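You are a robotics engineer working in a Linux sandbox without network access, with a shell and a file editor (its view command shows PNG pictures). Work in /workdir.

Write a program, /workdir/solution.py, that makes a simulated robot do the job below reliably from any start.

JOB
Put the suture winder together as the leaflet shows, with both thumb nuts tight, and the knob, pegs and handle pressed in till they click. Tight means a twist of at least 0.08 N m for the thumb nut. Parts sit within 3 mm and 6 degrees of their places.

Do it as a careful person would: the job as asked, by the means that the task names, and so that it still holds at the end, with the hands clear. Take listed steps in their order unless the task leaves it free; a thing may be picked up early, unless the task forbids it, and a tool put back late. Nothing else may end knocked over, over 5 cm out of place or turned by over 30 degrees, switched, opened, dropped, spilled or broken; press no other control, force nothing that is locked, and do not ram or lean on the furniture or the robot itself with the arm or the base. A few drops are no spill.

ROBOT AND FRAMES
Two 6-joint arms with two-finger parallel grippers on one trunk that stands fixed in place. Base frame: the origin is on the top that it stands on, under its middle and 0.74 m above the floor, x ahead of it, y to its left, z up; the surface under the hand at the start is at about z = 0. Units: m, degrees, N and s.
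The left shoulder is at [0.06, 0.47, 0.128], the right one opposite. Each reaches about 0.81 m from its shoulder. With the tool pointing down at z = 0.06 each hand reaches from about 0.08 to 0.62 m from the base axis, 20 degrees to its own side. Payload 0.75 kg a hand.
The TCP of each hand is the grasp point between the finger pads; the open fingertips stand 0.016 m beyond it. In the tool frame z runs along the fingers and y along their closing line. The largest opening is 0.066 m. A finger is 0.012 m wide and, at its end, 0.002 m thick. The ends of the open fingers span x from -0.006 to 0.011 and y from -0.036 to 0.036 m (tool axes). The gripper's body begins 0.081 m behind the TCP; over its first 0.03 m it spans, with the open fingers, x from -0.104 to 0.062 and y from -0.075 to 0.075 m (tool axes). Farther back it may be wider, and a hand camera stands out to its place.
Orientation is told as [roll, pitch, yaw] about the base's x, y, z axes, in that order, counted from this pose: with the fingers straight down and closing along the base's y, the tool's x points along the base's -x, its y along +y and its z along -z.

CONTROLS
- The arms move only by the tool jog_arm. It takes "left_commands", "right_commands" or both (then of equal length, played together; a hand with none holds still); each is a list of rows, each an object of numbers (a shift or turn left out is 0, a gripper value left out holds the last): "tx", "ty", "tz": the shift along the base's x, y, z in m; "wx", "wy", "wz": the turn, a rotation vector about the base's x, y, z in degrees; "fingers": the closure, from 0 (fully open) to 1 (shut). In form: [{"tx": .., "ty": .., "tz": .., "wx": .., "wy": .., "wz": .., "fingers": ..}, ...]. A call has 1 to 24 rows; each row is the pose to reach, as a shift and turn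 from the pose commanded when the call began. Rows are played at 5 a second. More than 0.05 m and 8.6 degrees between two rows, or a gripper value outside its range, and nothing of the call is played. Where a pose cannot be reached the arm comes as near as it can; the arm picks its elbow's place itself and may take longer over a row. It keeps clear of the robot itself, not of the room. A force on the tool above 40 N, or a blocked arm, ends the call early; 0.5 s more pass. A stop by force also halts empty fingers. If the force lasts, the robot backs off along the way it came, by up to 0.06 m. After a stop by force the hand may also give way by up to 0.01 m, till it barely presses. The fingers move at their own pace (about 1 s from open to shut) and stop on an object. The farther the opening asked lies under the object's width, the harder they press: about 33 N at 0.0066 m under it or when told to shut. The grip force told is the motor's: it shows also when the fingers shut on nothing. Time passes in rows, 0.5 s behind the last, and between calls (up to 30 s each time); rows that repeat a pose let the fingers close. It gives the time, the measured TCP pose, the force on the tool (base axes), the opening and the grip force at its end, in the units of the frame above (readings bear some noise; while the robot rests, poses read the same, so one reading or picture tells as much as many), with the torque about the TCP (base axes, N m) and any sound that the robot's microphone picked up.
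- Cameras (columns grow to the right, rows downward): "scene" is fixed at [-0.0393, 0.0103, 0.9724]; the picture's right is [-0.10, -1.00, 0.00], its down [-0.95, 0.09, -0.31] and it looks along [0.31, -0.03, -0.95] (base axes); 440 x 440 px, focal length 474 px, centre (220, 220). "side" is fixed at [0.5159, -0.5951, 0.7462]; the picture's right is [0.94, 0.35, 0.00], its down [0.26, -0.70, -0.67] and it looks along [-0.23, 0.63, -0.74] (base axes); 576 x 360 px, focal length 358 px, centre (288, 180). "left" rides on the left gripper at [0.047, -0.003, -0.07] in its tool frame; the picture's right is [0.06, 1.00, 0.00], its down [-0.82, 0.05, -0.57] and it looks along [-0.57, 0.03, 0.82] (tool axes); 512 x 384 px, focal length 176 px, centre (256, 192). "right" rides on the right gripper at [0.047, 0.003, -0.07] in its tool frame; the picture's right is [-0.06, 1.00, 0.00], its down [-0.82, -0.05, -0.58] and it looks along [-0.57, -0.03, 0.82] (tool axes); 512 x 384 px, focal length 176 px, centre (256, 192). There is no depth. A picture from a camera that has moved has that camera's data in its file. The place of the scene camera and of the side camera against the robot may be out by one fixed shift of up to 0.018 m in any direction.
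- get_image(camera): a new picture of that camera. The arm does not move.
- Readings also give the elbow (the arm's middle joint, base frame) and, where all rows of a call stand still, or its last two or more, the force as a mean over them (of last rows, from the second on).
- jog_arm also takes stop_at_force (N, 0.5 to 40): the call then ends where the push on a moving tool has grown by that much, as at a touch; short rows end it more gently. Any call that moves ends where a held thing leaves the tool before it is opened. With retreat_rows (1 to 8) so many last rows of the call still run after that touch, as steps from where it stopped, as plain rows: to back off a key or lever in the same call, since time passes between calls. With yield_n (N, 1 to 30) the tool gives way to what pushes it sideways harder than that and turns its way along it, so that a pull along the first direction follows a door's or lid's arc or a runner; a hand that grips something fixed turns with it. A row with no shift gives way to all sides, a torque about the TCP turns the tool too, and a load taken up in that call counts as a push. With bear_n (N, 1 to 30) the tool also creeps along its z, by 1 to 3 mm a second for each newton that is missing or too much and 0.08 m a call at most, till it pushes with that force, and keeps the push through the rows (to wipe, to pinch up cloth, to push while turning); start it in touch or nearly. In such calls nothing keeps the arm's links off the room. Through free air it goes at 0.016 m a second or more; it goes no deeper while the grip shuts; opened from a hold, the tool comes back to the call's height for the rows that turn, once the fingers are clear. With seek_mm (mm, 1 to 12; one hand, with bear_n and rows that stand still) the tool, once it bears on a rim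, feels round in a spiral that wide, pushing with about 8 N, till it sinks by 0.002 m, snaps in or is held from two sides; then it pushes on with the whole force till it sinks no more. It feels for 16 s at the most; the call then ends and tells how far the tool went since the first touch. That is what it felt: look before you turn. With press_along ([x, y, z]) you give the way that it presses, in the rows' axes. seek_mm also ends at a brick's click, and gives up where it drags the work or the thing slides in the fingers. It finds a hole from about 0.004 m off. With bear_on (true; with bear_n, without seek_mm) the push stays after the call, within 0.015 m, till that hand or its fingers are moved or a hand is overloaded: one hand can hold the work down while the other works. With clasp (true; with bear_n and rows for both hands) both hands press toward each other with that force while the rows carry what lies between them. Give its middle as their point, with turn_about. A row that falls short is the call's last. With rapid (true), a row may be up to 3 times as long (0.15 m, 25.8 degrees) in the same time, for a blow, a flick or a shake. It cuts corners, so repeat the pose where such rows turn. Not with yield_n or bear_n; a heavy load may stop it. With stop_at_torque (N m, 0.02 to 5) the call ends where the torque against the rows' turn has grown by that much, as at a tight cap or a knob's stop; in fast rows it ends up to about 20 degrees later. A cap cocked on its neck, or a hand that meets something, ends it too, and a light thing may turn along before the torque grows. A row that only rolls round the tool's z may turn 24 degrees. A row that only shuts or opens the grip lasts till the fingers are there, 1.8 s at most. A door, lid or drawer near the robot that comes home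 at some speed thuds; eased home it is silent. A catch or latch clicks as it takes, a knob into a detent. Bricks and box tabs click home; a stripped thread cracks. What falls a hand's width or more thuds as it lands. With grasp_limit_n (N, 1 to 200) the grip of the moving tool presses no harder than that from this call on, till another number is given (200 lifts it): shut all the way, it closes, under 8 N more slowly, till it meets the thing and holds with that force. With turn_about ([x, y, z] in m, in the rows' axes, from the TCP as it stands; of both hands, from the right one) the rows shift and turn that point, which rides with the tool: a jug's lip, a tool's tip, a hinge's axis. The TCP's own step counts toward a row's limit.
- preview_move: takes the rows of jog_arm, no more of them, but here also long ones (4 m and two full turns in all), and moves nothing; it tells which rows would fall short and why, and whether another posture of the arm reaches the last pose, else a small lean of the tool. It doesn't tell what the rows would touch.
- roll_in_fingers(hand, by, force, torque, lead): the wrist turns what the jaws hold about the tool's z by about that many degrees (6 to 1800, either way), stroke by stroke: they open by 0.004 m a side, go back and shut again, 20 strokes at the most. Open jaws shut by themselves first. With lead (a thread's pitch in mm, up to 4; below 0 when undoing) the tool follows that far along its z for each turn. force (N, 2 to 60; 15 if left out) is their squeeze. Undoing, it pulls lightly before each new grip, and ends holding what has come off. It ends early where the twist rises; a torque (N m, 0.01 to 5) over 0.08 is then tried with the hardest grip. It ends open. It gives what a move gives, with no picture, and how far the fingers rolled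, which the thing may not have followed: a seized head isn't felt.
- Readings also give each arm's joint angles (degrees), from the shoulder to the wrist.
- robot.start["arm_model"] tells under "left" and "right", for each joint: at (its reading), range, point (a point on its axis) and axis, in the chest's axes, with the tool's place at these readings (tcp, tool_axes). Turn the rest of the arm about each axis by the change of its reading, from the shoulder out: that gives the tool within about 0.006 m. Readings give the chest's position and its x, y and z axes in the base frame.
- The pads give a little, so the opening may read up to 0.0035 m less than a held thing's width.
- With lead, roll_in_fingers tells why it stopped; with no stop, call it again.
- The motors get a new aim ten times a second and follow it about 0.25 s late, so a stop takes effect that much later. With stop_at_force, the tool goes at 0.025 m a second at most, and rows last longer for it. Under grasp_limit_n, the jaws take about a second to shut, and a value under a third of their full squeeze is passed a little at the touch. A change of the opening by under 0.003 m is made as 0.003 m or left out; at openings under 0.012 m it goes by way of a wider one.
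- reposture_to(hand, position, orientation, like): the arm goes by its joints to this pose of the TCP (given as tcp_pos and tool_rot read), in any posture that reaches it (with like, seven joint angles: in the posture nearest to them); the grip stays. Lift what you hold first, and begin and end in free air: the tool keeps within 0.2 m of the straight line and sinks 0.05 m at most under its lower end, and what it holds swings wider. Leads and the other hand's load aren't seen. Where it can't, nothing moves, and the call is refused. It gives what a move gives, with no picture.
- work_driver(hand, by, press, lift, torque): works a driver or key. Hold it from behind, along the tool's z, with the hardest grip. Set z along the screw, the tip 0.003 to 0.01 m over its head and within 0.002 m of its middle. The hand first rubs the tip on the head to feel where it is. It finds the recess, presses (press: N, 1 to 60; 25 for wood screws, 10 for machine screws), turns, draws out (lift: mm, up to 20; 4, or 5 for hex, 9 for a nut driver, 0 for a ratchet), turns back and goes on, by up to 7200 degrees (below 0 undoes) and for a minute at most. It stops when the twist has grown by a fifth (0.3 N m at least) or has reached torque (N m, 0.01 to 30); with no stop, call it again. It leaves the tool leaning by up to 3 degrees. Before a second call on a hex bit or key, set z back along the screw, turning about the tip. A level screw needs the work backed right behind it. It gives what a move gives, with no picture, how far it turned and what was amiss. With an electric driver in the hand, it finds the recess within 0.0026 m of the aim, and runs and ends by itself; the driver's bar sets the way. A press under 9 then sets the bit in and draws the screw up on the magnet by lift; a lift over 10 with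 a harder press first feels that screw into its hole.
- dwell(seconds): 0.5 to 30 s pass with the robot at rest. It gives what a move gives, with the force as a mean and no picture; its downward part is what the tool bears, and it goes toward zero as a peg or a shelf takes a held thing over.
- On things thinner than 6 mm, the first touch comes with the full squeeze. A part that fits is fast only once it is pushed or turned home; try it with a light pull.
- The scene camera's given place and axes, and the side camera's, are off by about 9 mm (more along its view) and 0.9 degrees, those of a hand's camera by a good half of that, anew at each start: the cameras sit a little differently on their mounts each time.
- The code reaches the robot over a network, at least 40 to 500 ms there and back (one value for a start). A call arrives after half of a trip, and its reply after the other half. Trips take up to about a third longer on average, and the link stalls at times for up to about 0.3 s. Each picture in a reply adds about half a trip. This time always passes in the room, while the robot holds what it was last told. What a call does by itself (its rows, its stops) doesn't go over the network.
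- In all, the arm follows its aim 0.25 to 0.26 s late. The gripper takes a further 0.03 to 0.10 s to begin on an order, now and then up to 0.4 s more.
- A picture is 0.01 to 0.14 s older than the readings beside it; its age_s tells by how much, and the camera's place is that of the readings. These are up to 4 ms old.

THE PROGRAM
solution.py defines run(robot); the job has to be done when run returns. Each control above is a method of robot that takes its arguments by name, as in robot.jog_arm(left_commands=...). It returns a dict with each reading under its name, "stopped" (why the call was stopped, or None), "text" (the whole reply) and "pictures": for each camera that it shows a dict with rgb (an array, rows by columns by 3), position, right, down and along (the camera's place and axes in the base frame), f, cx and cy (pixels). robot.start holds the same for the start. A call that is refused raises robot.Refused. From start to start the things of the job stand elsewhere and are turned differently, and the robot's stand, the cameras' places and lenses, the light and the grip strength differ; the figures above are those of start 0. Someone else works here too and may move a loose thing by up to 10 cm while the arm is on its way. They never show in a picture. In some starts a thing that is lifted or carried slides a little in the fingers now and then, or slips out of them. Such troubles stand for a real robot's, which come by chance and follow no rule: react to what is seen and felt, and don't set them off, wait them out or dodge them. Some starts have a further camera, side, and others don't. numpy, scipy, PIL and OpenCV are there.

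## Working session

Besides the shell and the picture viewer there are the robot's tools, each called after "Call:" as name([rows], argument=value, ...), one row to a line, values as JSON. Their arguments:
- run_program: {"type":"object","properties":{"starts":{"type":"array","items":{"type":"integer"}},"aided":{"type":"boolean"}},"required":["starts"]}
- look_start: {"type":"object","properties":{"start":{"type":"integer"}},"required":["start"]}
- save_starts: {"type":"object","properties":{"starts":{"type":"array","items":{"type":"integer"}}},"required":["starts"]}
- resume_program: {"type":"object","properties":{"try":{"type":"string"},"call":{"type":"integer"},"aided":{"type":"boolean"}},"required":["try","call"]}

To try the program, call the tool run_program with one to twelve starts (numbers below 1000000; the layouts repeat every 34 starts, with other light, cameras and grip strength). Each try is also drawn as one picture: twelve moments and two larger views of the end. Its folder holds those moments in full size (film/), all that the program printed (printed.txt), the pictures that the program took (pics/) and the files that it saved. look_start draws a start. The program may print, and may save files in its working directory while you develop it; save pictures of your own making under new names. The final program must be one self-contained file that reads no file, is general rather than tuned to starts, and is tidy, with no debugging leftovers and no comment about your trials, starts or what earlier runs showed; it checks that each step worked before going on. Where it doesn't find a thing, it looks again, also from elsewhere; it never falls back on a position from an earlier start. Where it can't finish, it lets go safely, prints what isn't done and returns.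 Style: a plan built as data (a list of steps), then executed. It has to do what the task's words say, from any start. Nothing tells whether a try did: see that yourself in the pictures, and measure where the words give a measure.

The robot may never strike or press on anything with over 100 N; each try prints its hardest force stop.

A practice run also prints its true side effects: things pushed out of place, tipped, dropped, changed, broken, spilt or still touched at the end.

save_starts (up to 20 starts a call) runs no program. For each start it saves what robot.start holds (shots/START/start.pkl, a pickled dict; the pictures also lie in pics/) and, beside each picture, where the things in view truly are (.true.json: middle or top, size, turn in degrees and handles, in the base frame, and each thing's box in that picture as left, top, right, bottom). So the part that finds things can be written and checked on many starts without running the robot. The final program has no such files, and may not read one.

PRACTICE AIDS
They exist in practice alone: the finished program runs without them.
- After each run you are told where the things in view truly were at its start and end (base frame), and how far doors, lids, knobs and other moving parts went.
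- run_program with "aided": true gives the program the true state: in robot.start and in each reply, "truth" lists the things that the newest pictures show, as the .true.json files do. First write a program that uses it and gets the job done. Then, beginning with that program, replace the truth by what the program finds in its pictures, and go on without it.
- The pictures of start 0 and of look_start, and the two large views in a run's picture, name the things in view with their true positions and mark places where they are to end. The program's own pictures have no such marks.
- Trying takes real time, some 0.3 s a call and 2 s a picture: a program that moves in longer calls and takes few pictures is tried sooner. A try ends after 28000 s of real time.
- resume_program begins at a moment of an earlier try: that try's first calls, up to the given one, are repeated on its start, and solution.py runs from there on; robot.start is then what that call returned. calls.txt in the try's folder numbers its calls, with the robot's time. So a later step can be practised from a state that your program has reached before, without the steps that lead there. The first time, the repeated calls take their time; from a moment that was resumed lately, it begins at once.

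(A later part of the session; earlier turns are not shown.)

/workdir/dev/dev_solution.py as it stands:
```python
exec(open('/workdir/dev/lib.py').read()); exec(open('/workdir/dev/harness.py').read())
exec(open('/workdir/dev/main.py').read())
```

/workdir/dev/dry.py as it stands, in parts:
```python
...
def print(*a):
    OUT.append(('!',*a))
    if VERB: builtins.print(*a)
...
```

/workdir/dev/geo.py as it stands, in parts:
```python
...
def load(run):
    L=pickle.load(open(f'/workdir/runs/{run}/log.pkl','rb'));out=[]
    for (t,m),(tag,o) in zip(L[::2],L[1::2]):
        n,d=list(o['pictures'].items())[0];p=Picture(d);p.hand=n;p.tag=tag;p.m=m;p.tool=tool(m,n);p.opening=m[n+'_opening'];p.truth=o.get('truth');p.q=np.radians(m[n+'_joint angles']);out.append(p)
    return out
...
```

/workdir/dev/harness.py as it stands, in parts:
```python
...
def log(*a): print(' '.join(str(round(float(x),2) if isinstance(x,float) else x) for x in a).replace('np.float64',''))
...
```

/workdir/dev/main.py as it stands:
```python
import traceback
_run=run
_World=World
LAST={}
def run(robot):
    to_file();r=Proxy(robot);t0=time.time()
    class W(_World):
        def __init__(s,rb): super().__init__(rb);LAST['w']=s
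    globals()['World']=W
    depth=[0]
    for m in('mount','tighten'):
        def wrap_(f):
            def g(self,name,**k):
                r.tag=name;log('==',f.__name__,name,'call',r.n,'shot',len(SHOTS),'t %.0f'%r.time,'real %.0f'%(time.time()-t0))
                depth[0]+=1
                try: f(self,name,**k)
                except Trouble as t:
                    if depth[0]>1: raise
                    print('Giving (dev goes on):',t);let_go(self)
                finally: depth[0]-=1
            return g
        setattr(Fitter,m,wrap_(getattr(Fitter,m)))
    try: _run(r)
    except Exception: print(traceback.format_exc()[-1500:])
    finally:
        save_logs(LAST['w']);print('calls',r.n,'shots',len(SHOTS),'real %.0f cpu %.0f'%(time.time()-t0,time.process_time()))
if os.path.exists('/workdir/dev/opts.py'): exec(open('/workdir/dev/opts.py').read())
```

Call:
run_program(starts=[28,29,30,31,32,33,34,35,36,37,41,46], aided=false)

```text
start 28: the program ran to its end; ended at 1104 s after 547 calls; force stops 0; side effects: none; picture: runs/032_start28/film.png
truly, at the start (base frame, m): winder base middle [0.377, 0.001, 0.04], turned -87.0 degrees; yellow line reel middle [0.434, 0.263, 0.055], turned -50.0 degrees; reel axle middle [0.343, 0.286, 0.022], turned -170.0 degrees; guide roller middle [0.271, 0.186, 0.01], turned -5.0 degrees; winding wheel middle [0.179, -0.088, 0.014], turned -22.0 degrees; crank wheel middle [0.619, -0.274, 0.014], turned 96.0 degrees; axle knob middle [0.346, 0.212, 0.022], turned -179.0 degrees; thumb nut middle [0.274, -0.247, 0.006], turned -117.0 degrees; thumb nut middle [0.307, -0.186, 0.006], turned -49.0 degrees; winding peg middle [0.363, -0.25, 0.038], turned -96.0 degrees; winding peg middle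 [0.358, -0.294, 0.038], turned -96.0 degrees; crank handle middle [0.229, -0.28, 0.008], turned 19.0 degrees; spool rest middle [0.394, 0.262, 0.017], turned -89.0 degrees; peg block middle [0.358, -0.294, 0.009], turned -96.0 degrees; leaflet middle [0.61, -0.003, 0.133], turned -89.0 degrees
truly, at the end (base frame, m): winder base middle [0.378, 0.001, 0.04], turned -87.0 degrees; yellow line reel middle [0.399, 0.089, 0.061], turned 3.0 degrees; reel axle middle [0.397, 0.091, 0.066], turned 3.0 degrees; guide roller middle [0.314, 0.085, 0.062], turned 88.0 degrees; winding wheel middle [0.344, -0.031, 0.032], turned -87.0 degrees; crank wheel middle [0.395, -0.09, 0.032], turned -86.0 degrees; axle knob middle [0.399, 0.061, 0.066], turned -177.0 degrees; thumb nut middle [0.395, -0.091, 0.053], turned 119.0 degrees; thumb nut middle [0.344, -0.031, 0.053], turned 169.0 degrees; winding peg middle [0.343, -0.003, 0.052], turned -32.0 degrees; winding peg middle [0.346, -0.06, 0.052], turned 107.0 degrees; crank handle middle [0.396, -0.115, 0.043], turned -61.0 degrees; peg block middle [0.356, -0.295, 0.009], turned -97.0 degrees; spool rest middle [0.394, 0.262, 0.017], turned -88.0 degrees
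Done: mount the reel.
Done: mount the axle.
Done: mount the knob.
Done: mount the roller.
Done: mount the winding wheel.
Done: mount the crank wheel.
Done: mount the first nut.
Done: tighten the first nut.
Done: mount the second nut.
Done: tighten the second nut.
Done: mount the handle.
Done: mount the first peg.
Done: mount the second peg.

start 29: the program ran to its end; ended at 1082 s after 628 calls; force stops 0; side effects: none; picture: runs/032_start29/film.png
truly, at the start (base frame, m): winder base middle [0.271, -0.034, 0.04], turned 100.0 degrees; yellow line reel middle [0.436, 0.278, 0.055], turned -79.0 degrees; reel axle middle [0.368, 0.342, 0.022], turned 161.0 degrees; guide roller middle [0.176, 0.276, 0.01], turned -39.0 degrees; winding wheel middle [0.453, -0.187, 0.014], turned 144.0 degrees; crank wheel middle [0.503, -0.427, 0.014], turned -52.0 degrees; axle knob middle [0.335, 0.276, 0.022], turned 152.0 degrees; thumb nut middle [0.409, -0.38, 0.006], turned -67.0 degrees; thumb nut middle [0.376, -0.283, 0.006], turned 52.0 degrees; winding peg middle [0.298, -0.284, 0.038], turned -86.0 degrees; winding peg middle [0.301, -0.329, 0.038], turned -86.0 degrees; crank handle middle [0.21, -0.309, 0.008], turned -123.0 degrees; spool rest middle [0.401, 0.296, 0.017], turned -118.0 degrees; peg block middle [0.301, -0.329, 0.009], turned -86.0 degrees; leaflet middle [0.632, -0.038, 0.133], turned -90.0 degrees
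truly, at the end (base frame, m): winder base middle [0.271, -0.034, 0.04], turned 100.0 degrees; yellow line reel middle [0.262, -0.124, 0.061], turned -170.0 degrees; reel axle middle [0.262, -0.126, 0.066], turned 10.0 degrees; guide roller middle [0.344, -0.111, 0.062], turned 111.0 degrees; winding wheel middle [0.3, 0.002, 0.032], turned 102.0 degrees; crank wheel middle [0.243, 0.054, 0.032], turned 100.0 degrees; axle knob middle [0.256, -0.097, 0.066], turned 10.0 degrees; thumb nut middle [0.243, 0.055, 0.053], turned 110.0 degrees; thumb nut middle [0.3, 0.001, 0.053], turned -89.0 degrees; winding peg middle [0.306, -0.027, 0.052], turned 178.0 degrees; winding peg middle [0.293, 0.031, 0.053], turned -69.0 degrees; crank handle middle [0.239, 0.079, 0.043], turned -94.0 degrees; peg block middle [0.3, -0.33, 0.009], turned -86.0 degrees; spool rest middle [0.401, 0.296, 0.017], turned -118.0 degrees
Done: mount the reel.
Done: mount the axle.
Done: mount the knob.
Done: mount the roller.
Done: mount the winding wheel.
Done: mount the crank wheel.
Done: mount the first nut.
Done: tighten the first nut.
Done: mount the second nut.
Done: tighten the second nut.
Mishap with the handle: the handle doesn't click.
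Done: mount the handle.
Mishap with the first peg: the first peg doesn't click.
Done: mount the first peg.
Done: mount the second peg.

start 30: the program ran to its end; ended at 1033 s after 551 calls; force stops 0; side effects: none; picture: runs/032_start30/film.png
truly, at the start (base frame, m): winder base middle [0.41, -0.027, 0.04], turned -93.0 degrees; yellow line reel middle [0.383, 0.281, 0.055], turned -81.0 degrees; reel axle middle [0.318, 0.348, 0.022], turned 159.0 degrees; guide roller middle [0.255, 0.154, 0.01], turned 98.0 degrees; winding wheel middle [0.138, -0.088, 0.014], turned -30.0 degrees; crank wheel middle [0.08, -0.272, 0.014], turned -9.0 degrees; axle knob middle [0.282, 0.282, 0.022], turned 150.0 degrees; thumb nut middle [0.231, 0.062, 0.006], turned 139.0 degrees; thumb nut middle [0.33, -0.228, 0.006], turned 54.0 degrees; winding peg middle [0.41, -0.224, 0.038], turned -104.0 degrees; winding peg middle [0.399, -0.267, 0.038], turned -104.0 degrees; crank handle middle [0.235, -0.283, 0.008], turned 159.0 degrees; peg block middle [0.399, -0.267, 0.009], turned -104.0 degrees; spool rest middle [0.348, 0.301, 0.017], turned -120.0 degrees; leaflet middle [0.635, -0.002, 0.133], turned -90.0 degrees
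truly, at the end (base frame, m): winder base middle [0.41, -0.027, 0.04], turned -93.0 degrees; yellow line reel middle [0.44, 0.057, 0.061], turned -3.0 degrees; reel axle middle [0.439, 0.059, 0.066], turned -3.0 degrees; guide roller middle [0.356, 0.064, 0.062], turned -16.0 degrees; winding wheel middle [0.373, -0.056, 0.032], turned 87.0 degrees; crank wheel middle [0.417, -0.12, 0.032], turned -92.0 degrees; axle knob middle [0.438, 0.03, 0.066], turned 177.0 degrees; thumb nut middle [0.417, -0.12, 0.053], turned 129.0 degrees; thumb nut middle [0.373, -0.056, 0.053], turned 128.0 degrees; winding peg middle [0.375, -0.027, 0.052], turned -52.0 degrees; winding peg middle [0.372, -0.085, 0.052], turned 100.0 degrees; crank handle middle [0.416, -0.145, 0.043], turned -55.0 degrees; spool rest middle [0.348, 0.301, 0.017], turned -120.0 degrees; peg block middle [0.397, -0.269, 0.009], turned -103.0 degrees
Done: mount the reel.
Done: mount the axle.
Done: mount the knob.
Done: mount the roller.
Done: mount the winding wheel.
Done: mount the crank wheel.
Done: mount the first nut.
Done: tighten the first nut.
Done: mount the second nut.
Done: tighten the second nut.
Done: mount the handle.
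Done: mount the first peg.
Done: mount the second peg.

start 31: the program ran to its end; ended at 979 s after 539 calls; force stops 0; side effects: none; picture: runs/032_start31/film.png
truly, at the start (base frame, m): winder base middle [0.244, 0.061, 0.04], turned -179.0 degrees; yellow line reel middle [0.412, 0.287, 0.055], turned -45.0 degrees; reel axle middle [0.32, 0.303, 0.022], turned -165.0 degrees; guide roller middle [0.123, 0.193, 0.01], turned 172.0 degrees; winding wheel middle [0.114, -0.192, 0.014], turned -99.0 degrees; crank wheel middle [0.569, -0.337, 0.014], turned -89.0 degrees; axle knob middle [0.329, 0.229, 0.022], turned -174.0 degrees; thumb nut middle [0.228, -0.433, 0.006], turned -74.0 degrees; thumb nut middle [0.229, -0.283, 0.006], turned 141.0 degrees; winding peg middle [0.347, -0.208, 0.038], turned -73.0 degrees; winding peg middle [0.36, -0.251, 0.038], turned -73.0 degrees; crank handle middle [0.239, -0.198, 0.008], turned -76.0 degrees; leaflet middle [0.602, -0.027, 0.133], turned -86.0 degrees; peg block middle [0.36, -0.251, 0.009], turned -73.0 degrees; spool rest middle [0.372, 0.283, 0.017], turned -84.0 degrees
truly, at the end (base frame, m): winder base middle [0.244, 0.06, 0.04], turned -179.0 degrees; yellow line reel middle [0.331, 0.036, 0.061], turned -89.0 degrees; reel axle middle [0.333, 0.036, 0.066], turned -89.0 degrees; guide roller middle [0.331, 0.12, 0.062], turned 172.0 degrees; winding wheel middle [0.213, 0.095, 0.032], turned 1.0 degrees; crank wheel middle [0.151, 0.048, 0.032], turned -180.0 degrees; axle knob middle [0.304, 0.036, 0.066], turned -89.0 degrees; thumb nut middle [0.213, 0.095, 0.053], turned -146.0 degrees; thumb nut middle [0.151, 0.048, 0.053], turned -3.0 degrees;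 winding peg middle [0.241, 0.095, 0.052], turned 81.0 degrees; winding peg middle [0.184, 0.095, 0.052], turned 178.0 degrees; crank handle middle [0.126, 0.047, 0.043], turned -18.0 degrees; spool rest middle [0.374, 0.284, 0.017], turned -84.0 degrees; peg block middle [0.358, -0.253, 0.009], turned -74.0 degrees
Done: mount the reel.
Done: mount the axle.
Done: mount the knob.
Done: mount the roller.
Done: mount the winding wheel.
Done: mount the crank wheel.
Done: mount the first nut.
Done: tighten the first nut.
Done: mount the second nut.
Done: tighten the second nut.
Done: mount the handle.
Done: mount the first peg.
Done: mount the second peg.

start 32: the program ran to its end; ended at 1159 s after 570 calls; force stops 0; side effects: none; picture: runs/032_start32/film.png
truly, at the start (base frame, m): winder base middle [0.358, -0.002, 0.04], turned -94.0 degrees; yellow line reel middle [0.428, 0.259, 0.055], turned -61.0 degrees; reel axle middle [0.344, 0.3, 0.022], turned 179.0 degrees; guide roller middle [0.254, 0.196, 0.01], turned 73.0 degrees; winding wheel middle [0.16, -0.045, 0.014], turned 66.0 degrees; crank wheel middle [0.194, -0.243, 0.014], turned -167.0 degrees; axle knob middle [0.332, 0.226, 0.022], turned 170.0 degrees; thumb nut middle [0.493, -0.181, 0.006], turned -133.0 degrees; thumb nut middle [0.481, -0.275, 0.006], turned 7.0 degrees; winding peg middle [0.302, -0.23, 0.038], turned -104.0 degrees; winding peg middle [0.291, -0.274, 0.038], turned -104.0 degrees; crank handle middle [0.494, -0.446, 0.008], turned 146.0 degrees; spool rest middle [0.388, 0.266, 0.017], turned -100.0 degrees; peg block middle [0.291, -0.274, 0.009], turned -104.0 degrees; leaflet middle [0.632, -0.015, 0.133], turned -90.0 degrees
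truly, at the end (base frame, m): winder base middle [0.358, -0.002, 0.04], turned -94.0 degrees; yellow line reel middle [0.391, 0.082, 0.061], turned -4.0 degrees; reel axle middle [0.39, 0.084, 0.066], turned -4.0 degrees; guide roller middle [0.307, 0.089, 0.062], turned -52.0 degrees; winding wheel middle [0.321, -0.029, 0.032], turned -95.0 degrees; crank wheel middle [0.363, -0.095, 0.032], turned -91.0 degrees; axle knob middle [0.387, 0.054, 0.066], turned -4.0 degrees; thumb nut middle [0.321, -0.03, 0.053], turned -133.0 degrees; thumb nut middle [0.363, -0.095, 0.053], turned 141.0 degrees; winding peg middle [0.319, -0.057, 0.053], turned 147.0 degrees; winding peg middle [0.324, -0.001, 0.052], turned -84.0 degrees; crank handle middle [0.363, -0.12, 0.043], turned -75.0 degrees; peg block middle [0.289, -0.275, 0.009], turned -104.0 degrees; spool rest middle [0.388, 0.266, 0.017], turned -100.0 degrees
Done: mount the reel.
Done: mount the axle.
Done: mount the knob.
Mishap with the roller: the roller isn't where it was seen.
Done: mount the roller.
Done: mount the winding wheel.
Done: mount the crank wheel.
Done: mount the first nut.
Done: tighten the first nut.
Done: mount the second nut.
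Done: tighten the second nut.
Done: mount the handle.
Done: mount the first peg.
Done: mount the second peg.

start 33: the program ran to its end; ended at 998 s after 574 calls; force stops 0; side effects: none; picture: runs/032_start33/film.png
truly, at the start (base frame, m): winder base middle [0.374, -0.018, 0.04], turned -75.0 degrees; yellow line reel middle [0.415, 0.301, 0.055], turned -34.0 degrees; reel axle middle [0.321, 0.299, 0.022], turned -154.0 degrees; guide roller middle [0.117, 0.009, 0.01], turned 109.0 degrees; winding wheel middle [0.43, -0.243, 0.014], turned -90.0 degrees; crank wheel middle [0.423, -0.342, 0.014], turned -98.0 degrees; axle knob middle [0.345, 0.228, 0.022], turned -163.0 degrees; thumb nut middle [0.501, -0.305, 0.006], turned 166.0 degrees; thumb nut middle [0.15, -0.139, 0.006], turned -7.0 degrees; winding peg middle [0.293, -0.273, 0.038], turned -77.0 degrees; winding peg middle [0.303, -0.317, 0.038], turned -77.0 degrees; crank handle middle [0.559, -0.341, 0.008], turned 20.0 degrees; spool rest middle [0.377, 0.289, 0.017], turned -73.0 degrees; peg block middle [0.303, -0.317, 0.009], turned -77.0 degrees; leaflet middle [0.63, -0.053, 0.133], turned -89.0 degrees
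truly, at the end (base frame, m): winder base middle [0.374, -0.018, 0.04], turned -75.0 degrees; yellow line reel middle [0.376, 0.072, 0.061], turned 15.0 degrees; reel axle middle [0.375, 0.074, 0.066], turned 15.0 degrees; guide roller middle [0.295, 0.051, 0.062], turned -126.0 degrees; winding wheel middle [0.348, -0.056, 0.032], turned 103.0 degrees; crank wheel middle [0.41, -0.104, 0.032], turned -74.0 degrees; axle knob middle [0.383, 0.045, 0.066], turned 15.0 degrees; thumb nut middle [0.348, -0.056, 0.053], turned 144.0 degrees; thumb nut middle [0.41, -0.104, 0.053], turned -153.0 degrees; winding peg middle [0.342, -0.028, 0.052], turned 6.0 degrees; winding peg middle [0.355, -0.085, 0.052], turned 113.0 degrees; crank handle middle [0.417, -0.128, 0.043], turned -70.0 degrees; peg block middle [0.301, -0.32, 0.009], turned -77.0 degrees; spool rest middle [0.376, 0.289, 0.017], turned -73.0 degrees
Done: mount the reel.
Done: mount the axle.
Done: mount the knob.
Done: mount the roller.
Done: mount the winding wheel.
Done: mount the crank wheel.
Done: mount the first nut.
Done: tighten the first nut.
Done: mount the second nut.
Done: tighten the second nut.
Done: mount the handle.
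Done: mount the first peg.
Done: mount the second peg.

start 34: the program ran to its end; ended at 1014 s after 547 calls; force stops 1, the hardest at 40 N; side effects: none; picture: runs/032_start34/film.png
truly, at the start (base frame, m): winder base middle [0.284, 0.02, 0.04], turned -157.0 degrees; yellow line reel middle [0.413, 0.284, 0.055], turned -42.0 degrees; reel axle middle [0.32, 0.295, 0.022], turned -162.0 degrees; guide roller middle [0.21, 0.256, 0.01], turned 73.0 degrees; winding wheel middle [0.402, -0.301, 0.014], turned -75.0 degrees; crank wheel middle [0.21, -0.365, 0.014], turned -91.0 degrees; axle knob middle [0.333, 0.221, 0.022], turned -171.0 degrees; thumb nut middle [0.139, -0.276, 0.006], turned 112.0 degrees; thumb nut middle [0.406, -0.205, 0.006], turned 65.0 degrees; winding peg middle [0.307, -0.191, 0.038], turned -93.0 degrees; winding peg middle [0.304, -0.236, 0.038], turned -93.0 degrees; crank handle middle [0.226, -0.227, 0.008], turned 171.0 degrees; spool rest middle [0.374, 0.277, 0.017], turned -81.0 degrees; peg block middle [0.304, -0.236, 0.009], turned -93.0 degrees; leaflet middle [0.631, -0.013, 0.133], turned -90.0 degrees
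truly, at the end (base frame, m): winder base middle [0.284, 0.02, 0.04], turned -157.0 degrees; yellow line reel middle [0.374, 0.03, 0.061], turned -66.0 degrees; reel axle middle [0.375, 0.032, 0.066], turned -67.0 degrees; guide roller middle [0.341, 0.108, 0.062], turned 56.0 degrees; winding wheel middle [0.243, 0.04, 0.032], turned -157.0 degrees; crank wheel middle [0.204, -0.028, 0.032], turned -153.0 degrees; axle knob middle [0.348, 0.02, 0.066], turned 112.0 degrees; thumb nut middle [0.204, -0.028, 0.053], turned -112.0 degrees; thumb nut middle [0.242, 0.04, 0.053], turned 165.0 degrees; winding peg middle [0.217, 0.029, 0.052], turned 52.0 degrees; winding peg middle [0.27, 0.052, 0.053], turned 22.0 degrees; crank handle middle [0.181, -0.039, 0.043], turned -145.0 degrees; spool rest middle [0.374, 0.277, 0.017], turned -81.0 degrees; peg block middle [0.302, -0.238, 0.009], turned -93.0 degrees
Done: mount the reel.
Done: mount the axle.
Mishap with the knob: the knob doesn't click.
Done: mount the knob.
Done: mount the roller.
Done: mount the winding wheel.
Done: mount the crank wheel.
Done: mount the first nut.
Done: tighten the first nut.
Done: mount the second nut.
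Done: tighten the second nut.
Done: mount the handle.
Done: mount the first peg.
Done: mount the second peg.

start 35: the program ran to its end; ended at 992 s after 598 calls; force stops 0; side effects: none; picture: runs/032_start35/film.png
truly, at the start (base frame, m): winder base middle [0.351, 0.006, 0.04], turned -98.0 degrees; yellow line reel middle [0.41, 0.369, 0.055], turned -49.0 degrees; reel axle middle [0.319, 0.392, 0.022], turned -169.0 degrees; guide roller middle [0.217, 0.171, 0.01], turned 59.0 degrees; winding wheel middle [0.122, 0.062, 0.014], turned 81.0 degrees; crank wheel middle [0.046, -0.157, 0.014], turned -132.0 degrees; axle knob middle [0.323, 0.317, 0.022], turned -178.0 degrees; thumb nut middle [0.175, -0.241, 0.006], turned -93.0 degrees; thumb nut middle [0.328, -0.405, 0.006], turned -163.0 degrees; winding peg middle [0.346, -0.204, 0.038], turned -107.0 degrees; winding peg middle [0.334, -0.247, 0.038], turned -107.0 degrees; crank handle middle [0.156, -0.147, 0.008], turned -154.0 degrees; spool rest middle [0.37, 0.368, 0.017], turned -88.0 degrees; peg block middle [0.333, -0.247, 0.009], turned -107.0 degrees; leaflet middle [0.583, 0.008, 0.133], turned -91.0 degrees
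truly, at the end (base frame, m): winder base middle [0.351, 0.007, 0.04], turned -98.0 degrees; yellow line reel middle [0.389, 0.089, 0.061], turned -8.0 degrees; reel axle middle [0.388, 0.091, 0.066], turned -8.0 degrees; guide roller middle [0.306, 0.101, 0.062], turned 102.0 degrees; winding wheel middle [0.313, -0.018, 0.032], turned -97.0 degrees; crank wheel middle [0.351, -0.086, 0.032], turned -96.0 degrees; axle knob middle [0.384, 0.062, 0.066], turned 172.0 degrees; thumb nut middle [0.351, -0.087, 0.053], turned -58.0 degrees; thumb nut middle [0.313, -0.018, 0.053], turned 132.0 degrees; winding peg middle [0.309, -0.046, 0.053], turned -69.0 degrees; winding peg middle [0.316, 0.011, 0.052], turned -84.0 degrees; crank handle middle [0.348, -0.111, 0.043], turned -77.0 degrees; spool rest middle [0.369, 0.368, 0.017], turned -88.0 degrees; peg block middle [0.332, -0.249, 0.009], turned -106.0 degrees
Done: mount the reel.
Done: mount the axle.
Mishap with the knob: the knob doesn't click.
Done: mount the knob.
Done: mount the roller.
Done: mount the winding wheel.
Done: mount the crank wheel.
Done: mount the first nut.
Done: tighten the first nut.
Mishap with the second nut: the second nut slipped out of the right hand.
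Done: mount the second nut.
Done: tighten the second nut.
Done: mount the handle.
Done: mount the first peg.
Done: mount the second peg.

start 36: the program ran to its end; ended at 945 s after 548 calls; force stops 0; side effects: none; picture: runs/032_start36/film.png
truly, at the start (base frame, m): winder base middle [0.314, -0.003, 0.04], turned -86.0 degrees; yellow line reel middle [0.328, 0.254, 0.055], turned -48.0 degrees; reel axle middle [0.237, 0.275, 0.022], turned -168.0 degrees; guide roller middle [0.155, 0.317, 0.01], turned 47.0 degrees; winding wheel middle [0.374, -0.419, 0.014], turned -110.0 degrees; crank wheel middle [0.063, -0.12, 0.014], turned -155.0 degrees; axle knob middle [0.242, 0.201, 0.022], turned -177.0 degrees; thumb nut middle [0.129, -0.252, 0.006], turned 11.0 degrees; thumb nut middle [0.581, -0.297, 0.006], turned -111.0 degrees; winding peg middle [0.41, -0.215, 0.038], turned -92.0 degrees; winding peg middle [0.408, -0.26, 0.038], turned -92.0 degrees; crank handle middle [0.218, -0.219, 0.008], turned -113.0 degrees; leaflet middle [0.532, 0.105, 0.133], turned -91.0 degrees; peg block middle [0.408, -0.26, 0.009], turned -92.0 degrees; spool rest middle [0.288, 0.252, 0.017], turned -87.0 degrees
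truly, at the end (base frame, m): winder base middle [0.313, -0.003, 0.04], turned -86.0 degrees; yellow line reel middle [0.332, 0.085, 0.061], turned 5.0 degrees; reel axle middle [0.332, 0.087, 0.066], turned 4.0 degrees; guide roller middle [0.249, 0.079, 0.062], turned -50.0 degrees; winding wheel middle [0.281, -0.036, 0.032], turned -87.0 degrees; crank wheel middle [0.332, -0.094, 0.032], turned -87.0 degrees; axle knob middle [0.334, 0.057, 0.066], turned -176.0 degrees; thumb nut middle [0.332, -0.095, 0.053], turned 162.0 degrees; thumb nut middle [0.281, -0.036, 0.053], turned 35.0 degrees; winding peg middle [0.278, -0.007, 0.053], turned -21.0 degrees; winding peg middle [0.282, -0.066, 0.052], turned 111.0 degrees; crank handle middle [0.333, -0.119, 0.043], turned -59.0 degrees; spool rest middle [0.291, 0.254, 0.017], turned -87.0 degrees; peg block middle [0.407, -0.261, 0.009], turned -92.0 degrees
Done: mount the reel.
Done: mount the axle.
Done: mount the knob.
Done: mount the roller.
Done: mount the winding wheel.
Done: mount the crank wheel.
Done: mount the first nut.
Done: tighten the first nut.
Done: mount the second nut.
Done: tighten the second nut.
Done: mount the handle.
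Done: mount the first peg.
Done: mount the second peg.

start 37: the program ran to its end; ended at 924 s after 573 calls; force stops 0; side effects: none; picture: runs/032_start37/film.png
truly, at the start (base frame, m): winder base middle [0.345, 0.009, 0.04], turned -85.0 degrees; yellow line reel middle [0.428, 0.32, 0.055], turned -55.0 degrees; reel axle middle [0.339, 0.351, 0.022], turned -175.0 degrees; guide roller middle [0.198, -0.123, 0.01], turned 66.0 degrees; winding wheel middle [0.453, -0.228, 0.014], turned -114.0 degrees; crank wheel middle [0.497, -0.383, 0.014], turned -15.0 degrees; axle knob middle [0.336, 0.277, 0.022], turned 176.0 degrees; thumb nut middle [0.118, -0.277, 0.006], turned -16.0 degrees; thumb nut middle [0.342, -0.224, 0.006], turned 110.0 degrees; winding peg middle [0.217, -0.191, 0.038], turned -63.0 degrees; winding peg middle [0.237, -0.231, 0.038], turned -63.0 degrees; crank handle middle [0.386, -0.359, 0.008], turned -80.0 degrees; peg block middle [0.237, -0.231, 0.009], turned -63.0 degrees; spool rest middle [0.388, 0.322, 0.017], turned -94.0 degrees; leaflet middle [0.633, -0.008, 0.133], turned -89.0 degrees
truly, at the end (base frame, m): winder base middle [0.345, 0.009, 0.04], turned -85.0 degrees; yellow line reel middle [0.363, 0.099, 0.061], turned 5.0 degrees; reel axle middle [0.362, 0.101, 0.066], turned 5.0 degrees; guide roller middle [0.28, 0.091, 0.062], turned 162.0 degrees; winding wheel middle [0.313, -0.023, 0.032], turned -86.0 degrees; crank wheel middle [0.366, -0.082, 0.032], turned -86.0 degrees; axle knob middle [0.365, 0.072, 0.066], turned 5.0 degrees; thumb nut middle [0.365, -0.082, 0.053], turned -144.0 degrees; thumb nut middle [0.313, -0.024, 0.053], turned 48.0 degrees;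 winding peg middle [0.311, 0.006, 0.052], turned -59.0 degrees; winding peg middle [0.315, -0.052, 0.052], turned 175.0 degrees; crank handle middle [0.367, -0.107, 0.043], turned -76.0 degrees; spool rest middle [0.389, 0.323, 0.017], turned -93.0 degrees; peg block middle [0.236, -0.232, 0.009], turned -62.0 degrees
Done: mount the reel.
Done: mount the axle.
Done: mount the knob.
Done: mount the roller.
Done: mount the winding wheel.
Done: mount the crank wheel.
Done: mount the first nut.
Done: tighten the first nut.
Done: mount the second nut.
Done: tighten the second nut.
Done: mount the handle.
Done: mount the first peg.
Done: mount the second peg.

start 41: the program ran to its end; ended at 1107 s after 600 calls; force stops 0; side effects: none; picture: runs/032_start41/film.png
truly, at the start (base frame, m): winder base middle [0.233, 0.009, 0.04], turned 169.0 degrees; yellow line reel middle [0.291, 0.284, 0.055], turned -31.0 degrees; reel axle middle [0.198, 0.277, 0.022], turned -151.0 degrees; guide roller middle [0.424, -0.024, 0.01], turned -88.0 degrees; winding wheel middle [0.564, -0.346, 0.014], turned 60.0 degrees; crank wheel middle [0.385, -0.425, 0.014], turned 135.0 degrees; axle knob middle [0.225, 0.207, 0.022], turned -160.0 degrees; thumb nut middle [0.275, -0.21, 0.006], turned 160.0 degrees; thumb nut middle [0.287, -0.159, 0.006], turned -104.0 degrees; winding peg middle [0.369, -0.172, 0.038], turned -79.0 degrees; winding peg middle [0.377, -0.216, 0.038], turned -79.0 degrees; crank handle middle [0.207, -0.279, 0.008], turned -136.0 degrees; spool rest middle [0.254, 0.27, 0.017], turned -70.0 degrees; peg block middle [0.377, -0.216, 0.009], turned -79.0 degrees; leaflet middle [0.611, -0.026, 0.133], turned -95.0 degrees
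truly, at the end (base frame, m): winder base middle [0.233, 0.009, 0.04], turned 169.0 degrees; yellow line reel middle [0.314, -0.031, 0.061], turned -101.0 degrees; reel axle middle [0.316, -0.032, 0.066], turned -101.0 degrees; guide roller middle [0.33, 0.049, 0.062], turned -99.0 degrees; winding wheel middle [0.21, 0.05, 0.032], turned -14.0 degrees; crank wheel middle [0.14, 0.015, 0.032], turned 169.0 degrees; axle knob middle [0.287, -0.027, 0.066], turned -101.0 degrees; thumb nut middle [0.21, 0.049, 0.053], turned -67.0 degrees; thumb nut middle [0.14, 0.015, 0.053], turned 177.0 degrees; winding peg middle [0.182, 0.056, 0.052], turned 48.0 degrees; winding peg middle [0.239, 0.043, 0.052], turned 6.0 degrees; crank handle middle [0.116, 0.02, 0.043], turned -2.0 degrees; spool rest middle [0.253, 0.269, 0.017], turned -68.0 degrees; peg block middle [0.377, -0.217, 0.009], turned -78.0 degrees
Done: mount the reel.
Mishap with the axle: the base isn't where it was seen.
Done: mount the axle.
Done: mount the knob.
Done: mount the roller.
Done: mount the winding wheel.
Done: mount the crank wheel.
Done: mount the first nut.
Done: tighten the first nut.
Mishap with the second nut: the second nut isn't where it was seen.
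Done: mount the second nut.
Done: tighten the second nut.
Done: mount the handle.
Mishap with the first peg: the first peg sticks.
Done: mount the first peg.
Done: mount the second peg.

start 46: the program ran to its end; ended at 1332 s after 654 calls; force stops 0; side effects: none; picture: runs/032_start46/film.png
truly, at the start (base frame, m): winder base middle [0.422, 0.057, 0.04], turned 90.0 degrees; yellow line reel middle [0.444, 0.34, 0.055], turned -61.0 degrees; reel axle middle [0.36, 0.381, 0.022], turned 179.0 degrees; guide roller middle [0.195, 0.094, 0.01], turned -179.0 degrees; winding wheel middle [0.455, -0.18, 0.014], turned 104.0 degrees; crank wheel middle [0.5, -0.339, 0.014], turned 76.0 degrees; axle knob middle [0.348, 0.307, 0.022], turned 170.0 degrees; thumb nut middle [0.111, -0.16, 0.006], turned -12.0 degrees; thumb nut middle [0.218, -0.157, 0.006], turned 162.0 degrees; winding peg middle [0.329, -0.144, 0.038], turned -89.0 degrees; winding peg middle [0.329, -0.189, 0.038], turned -89.0 degrees; crank handle middle [0.273, 0.002, 0.008], turned -26.0 degrees; spool rest middle [0.404, 0.347, 0.017], turned -100.0 degrees; peg block middle [0.329, -0.189, 0.009], turned -89.0 degrees; leaflet middle [0.63, 0.036, 0.133], turned -89.0 degrees
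truly, at the end (base frame, m): winder base middle [0.422, 0.057, 0.04], turned 90.0 degrees; yellow line reel middle [0.397, -0.029, 0.061], turned 0.0 degrees; reel axle middle [0.396, -0.031, 0.066], turned 0.0 degrees; guide roller middle [0.48, -0.031, 0.062], turned 160.0 degrees; winding wheel middle [0.457, 0.086, 0.032], turned -92.0 degrees; crank wheel middle [0.411, 0.149, 0.032], turned 88.0 degrees; axle knob middle [0.396, -0.002, 0.066], turned 180.0 degrees; thumb nut middle [0.411, 0.149, 0.053], turned -53.0 degrees; thumb nut middle [0.457, 0.086, 0.053], turned 95.0 degrees; winding peg middle [0.456, 0.058, 0.052], turned -7.0 degrees; winding peg middle [0.458, 0.116, 0.052], turned 166.0 degrees; crank handle middle [0.412, 0.174, 0.043], turned 66.0 degrees; spool rest middle [0.404, 0.347, 0.017], turned -100.0 degrees; peg block middle [0.331, -0.19, 0.009], turned -88.0 degrees
Done: mount the reel.
Done: mount the axle.
Done: mount the knob.
Done: mount the roller.
Done: mount the winding wheel.
Done: mount the crank wheel.
Done: mount the first nut.
Done: tighten the first nut.
Done: mount the second nut.
Done: tighten the second nut.
Done: mount the handle.
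Done: mount the first peg.
Done: mount the second peg.
```

View /workdir/runs/032_start29/film.png

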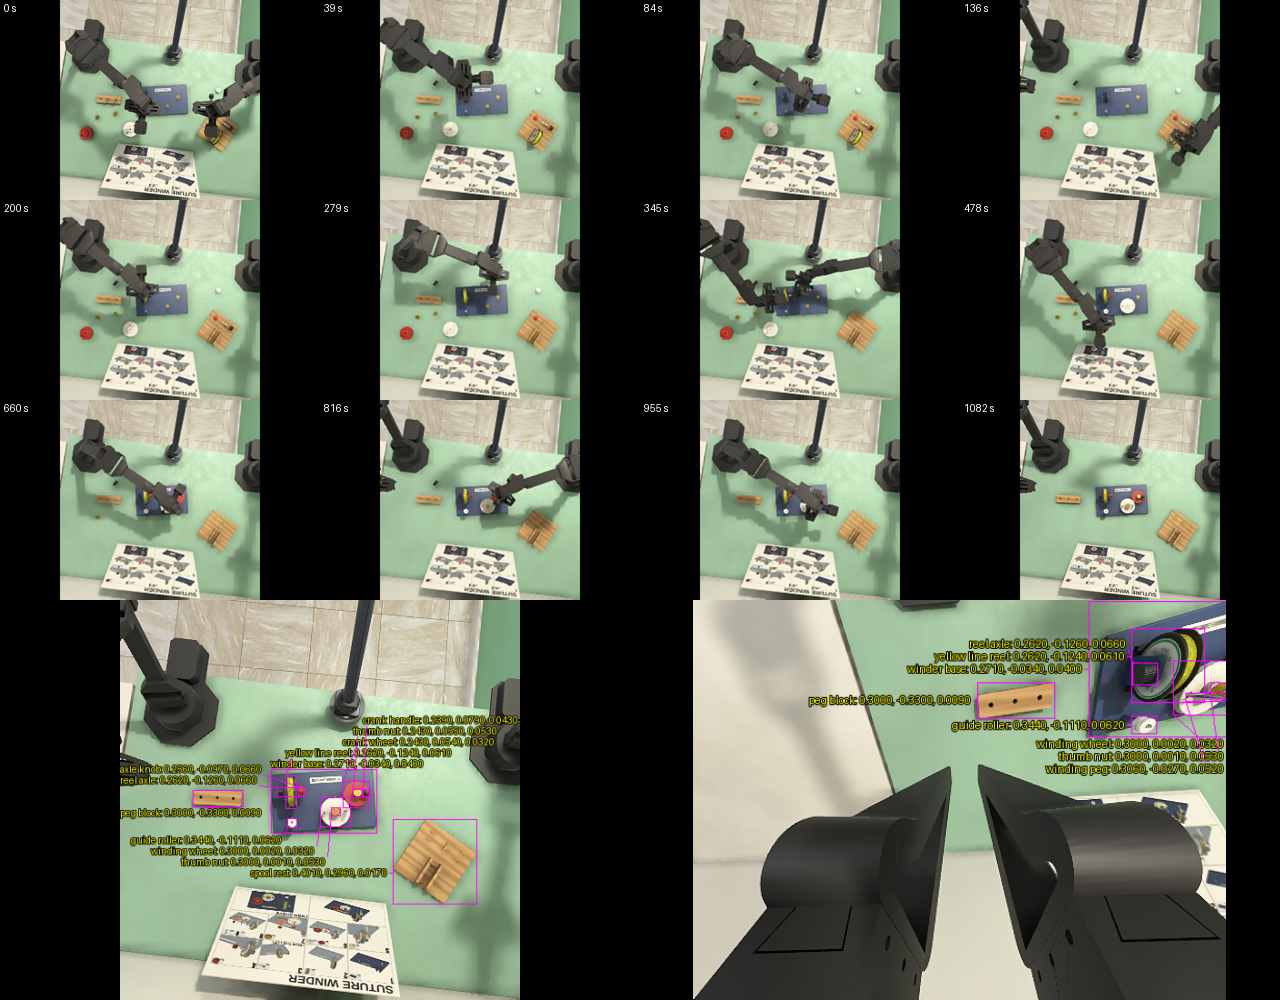

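```bash
cd /workdir; ls runs/032_start29 runs/032_start29/film; ls runs/032_start29/pics | wc -l; tail -60 runs/032_start29/calls.txt | cut -c1-200 | head -40; du -sh runs; df -h . | tail -1
```

```text
runs/032_start29:
calls.txt
film
film.png
pics
printed.txt
solution.py

runs/032_start29/film:
00_0s.png
01_39s.png
02_84s.png
03_136s.png
04_200s.png
05_279s.png
06_345s.png
07_478s.png
08_660s.png
09_816s.png
10_955s.png
11_1082s.png
282
569 997.0 s jog_arm
570 998.5 s jog_arm
571 999.9 s jog_arm
572 1001.3 s jog_arm
573 1002.3 s jog_arm
574 1005.5 s jog_arm
575 1008.1 s jog_arm
576 1008.2 s get_image
577 1012.1 s jog_arm
578 1012.2 s get_image
579 1015.8 s jog_arm
580 1018.6 s jog_arm
581 1018.7 s get_image
582 1020.3 s jog_arm
583 1020.4 s get_image
584 1021.6 s jog_arm
585 1023.2 s jog_arm
586 1024.6 s jog_arm
587 1026.0 s jog_arm
588 1027.5 s jog_arm
589 1028.9 s jog_arm
590 1030.3 s jog_arm
591 1031.3 s jog_arm
592 1031.4 s get_image
593 1032.6 s jog_arm
594 1034.6 s jog_arm
595 1034.7 s get_image
596 1036.9 s jog_arm
597 1037.0 s get_image
598 1041.2 s jog_arm
599 1041.3 s get_image
600 1044.3 s jog_arm
601 1044.4 s get_image
602 1048.3 s jog_arm
603 1048.4 s get_image
604 1050.2 s jog_arm
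605 1050.3 s get_image
606 1051.7 s jog_arm
607 1052.7 s jog_arm
608 1054.7 s jog_arm
6.2G	runs
/dev/vda        252G  7.8G   74G  10% /
```

```bash
cd /workdir; cp final.py tmp/final_032.py; cp dev/dev_solution.py solution.py
cat > tmp/ny.py <<'E'
import pickle,glob,numpy as np,sys
for d in sorted(glob.glob('runs/031_*'))[:12]:
    L=pickle.load(open(d+'/log.pkl','rb'));seq={}
    for n,tag,k,a,o in L['calls']:
        if tag in('handle','first peg','second peg'):
            for t in o.get('truth',[]):
                if t['name']=='thumb nut': seq.setdefault(tuple(np.round(np.array(t['centre'][:2])*25)),[]).append((t['yaw'],t['centre'][2]))
    print(d[5:],[(v[0],v[-1],len(v)) for v in seq.values()])
E
python3 tmp/ny.py | cut -c1-200
```

```text
031_start10 [((65.0, 0.053), (65.0, 0.053), 123), ((-119.0, 0.053), (-119.0, 0.053), 123)]
031_start13 [((-8.0, 0.053), (-8.0, 0.053), 108), ((-177.0, 0.053), (-177.0, 0.053), 108)]
031_start16 [((-151.0, 0.053), (-151.0, 0.053), 100), ((-140.0, 0.053), (-140.0, 0.053), 100)]
031_start18 [((44.0, 0.053), (44.0, 0.053), 163), ((-101.0, 0.053), (-101.0, 0.053), 163)]
031_start19 [((171.0, 0.053), (171.0, 0.053), 138), ((116.0, 0.053), (116.0, 0.053), 138)]
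031_start20 [((-66.0, 0.053), (-66.0, 0.053), 107), ((178.0, 0.053), (178.0, 0.053), 107)]
031_start21 [((40.0, 0.053), (40.0, 0.053), 121), ((-87.0, 0.006), (-87.0, 0.006), 121)]
031_start22 [((61.0, 0.053), (61.0, 0.053), 124), ((-125.0, 0.053), (-125.0, 0.053), 124)]
031_start24 [((-96.0, 0.053), (-96.0, 0.053), 126), ((-85.0, 0.053), (-85.0, 0.053), 126)]
031_start25 [((-105.0, 0.053), (-105.0, 0.053), 131), ((-44.0, 0.053), (-44.0, 0.053), 131)]
031_start27 [((23.0, 0.053), (23.0, 0.053), 116), ((-160.0, 0.053), (-160.0, 0.053), 116)]
031_start8 [((125.0, 0.053), (125.0, 0.053), 127), ((-53.0, 0.053), (-53.0, 0.053), 127)]
```

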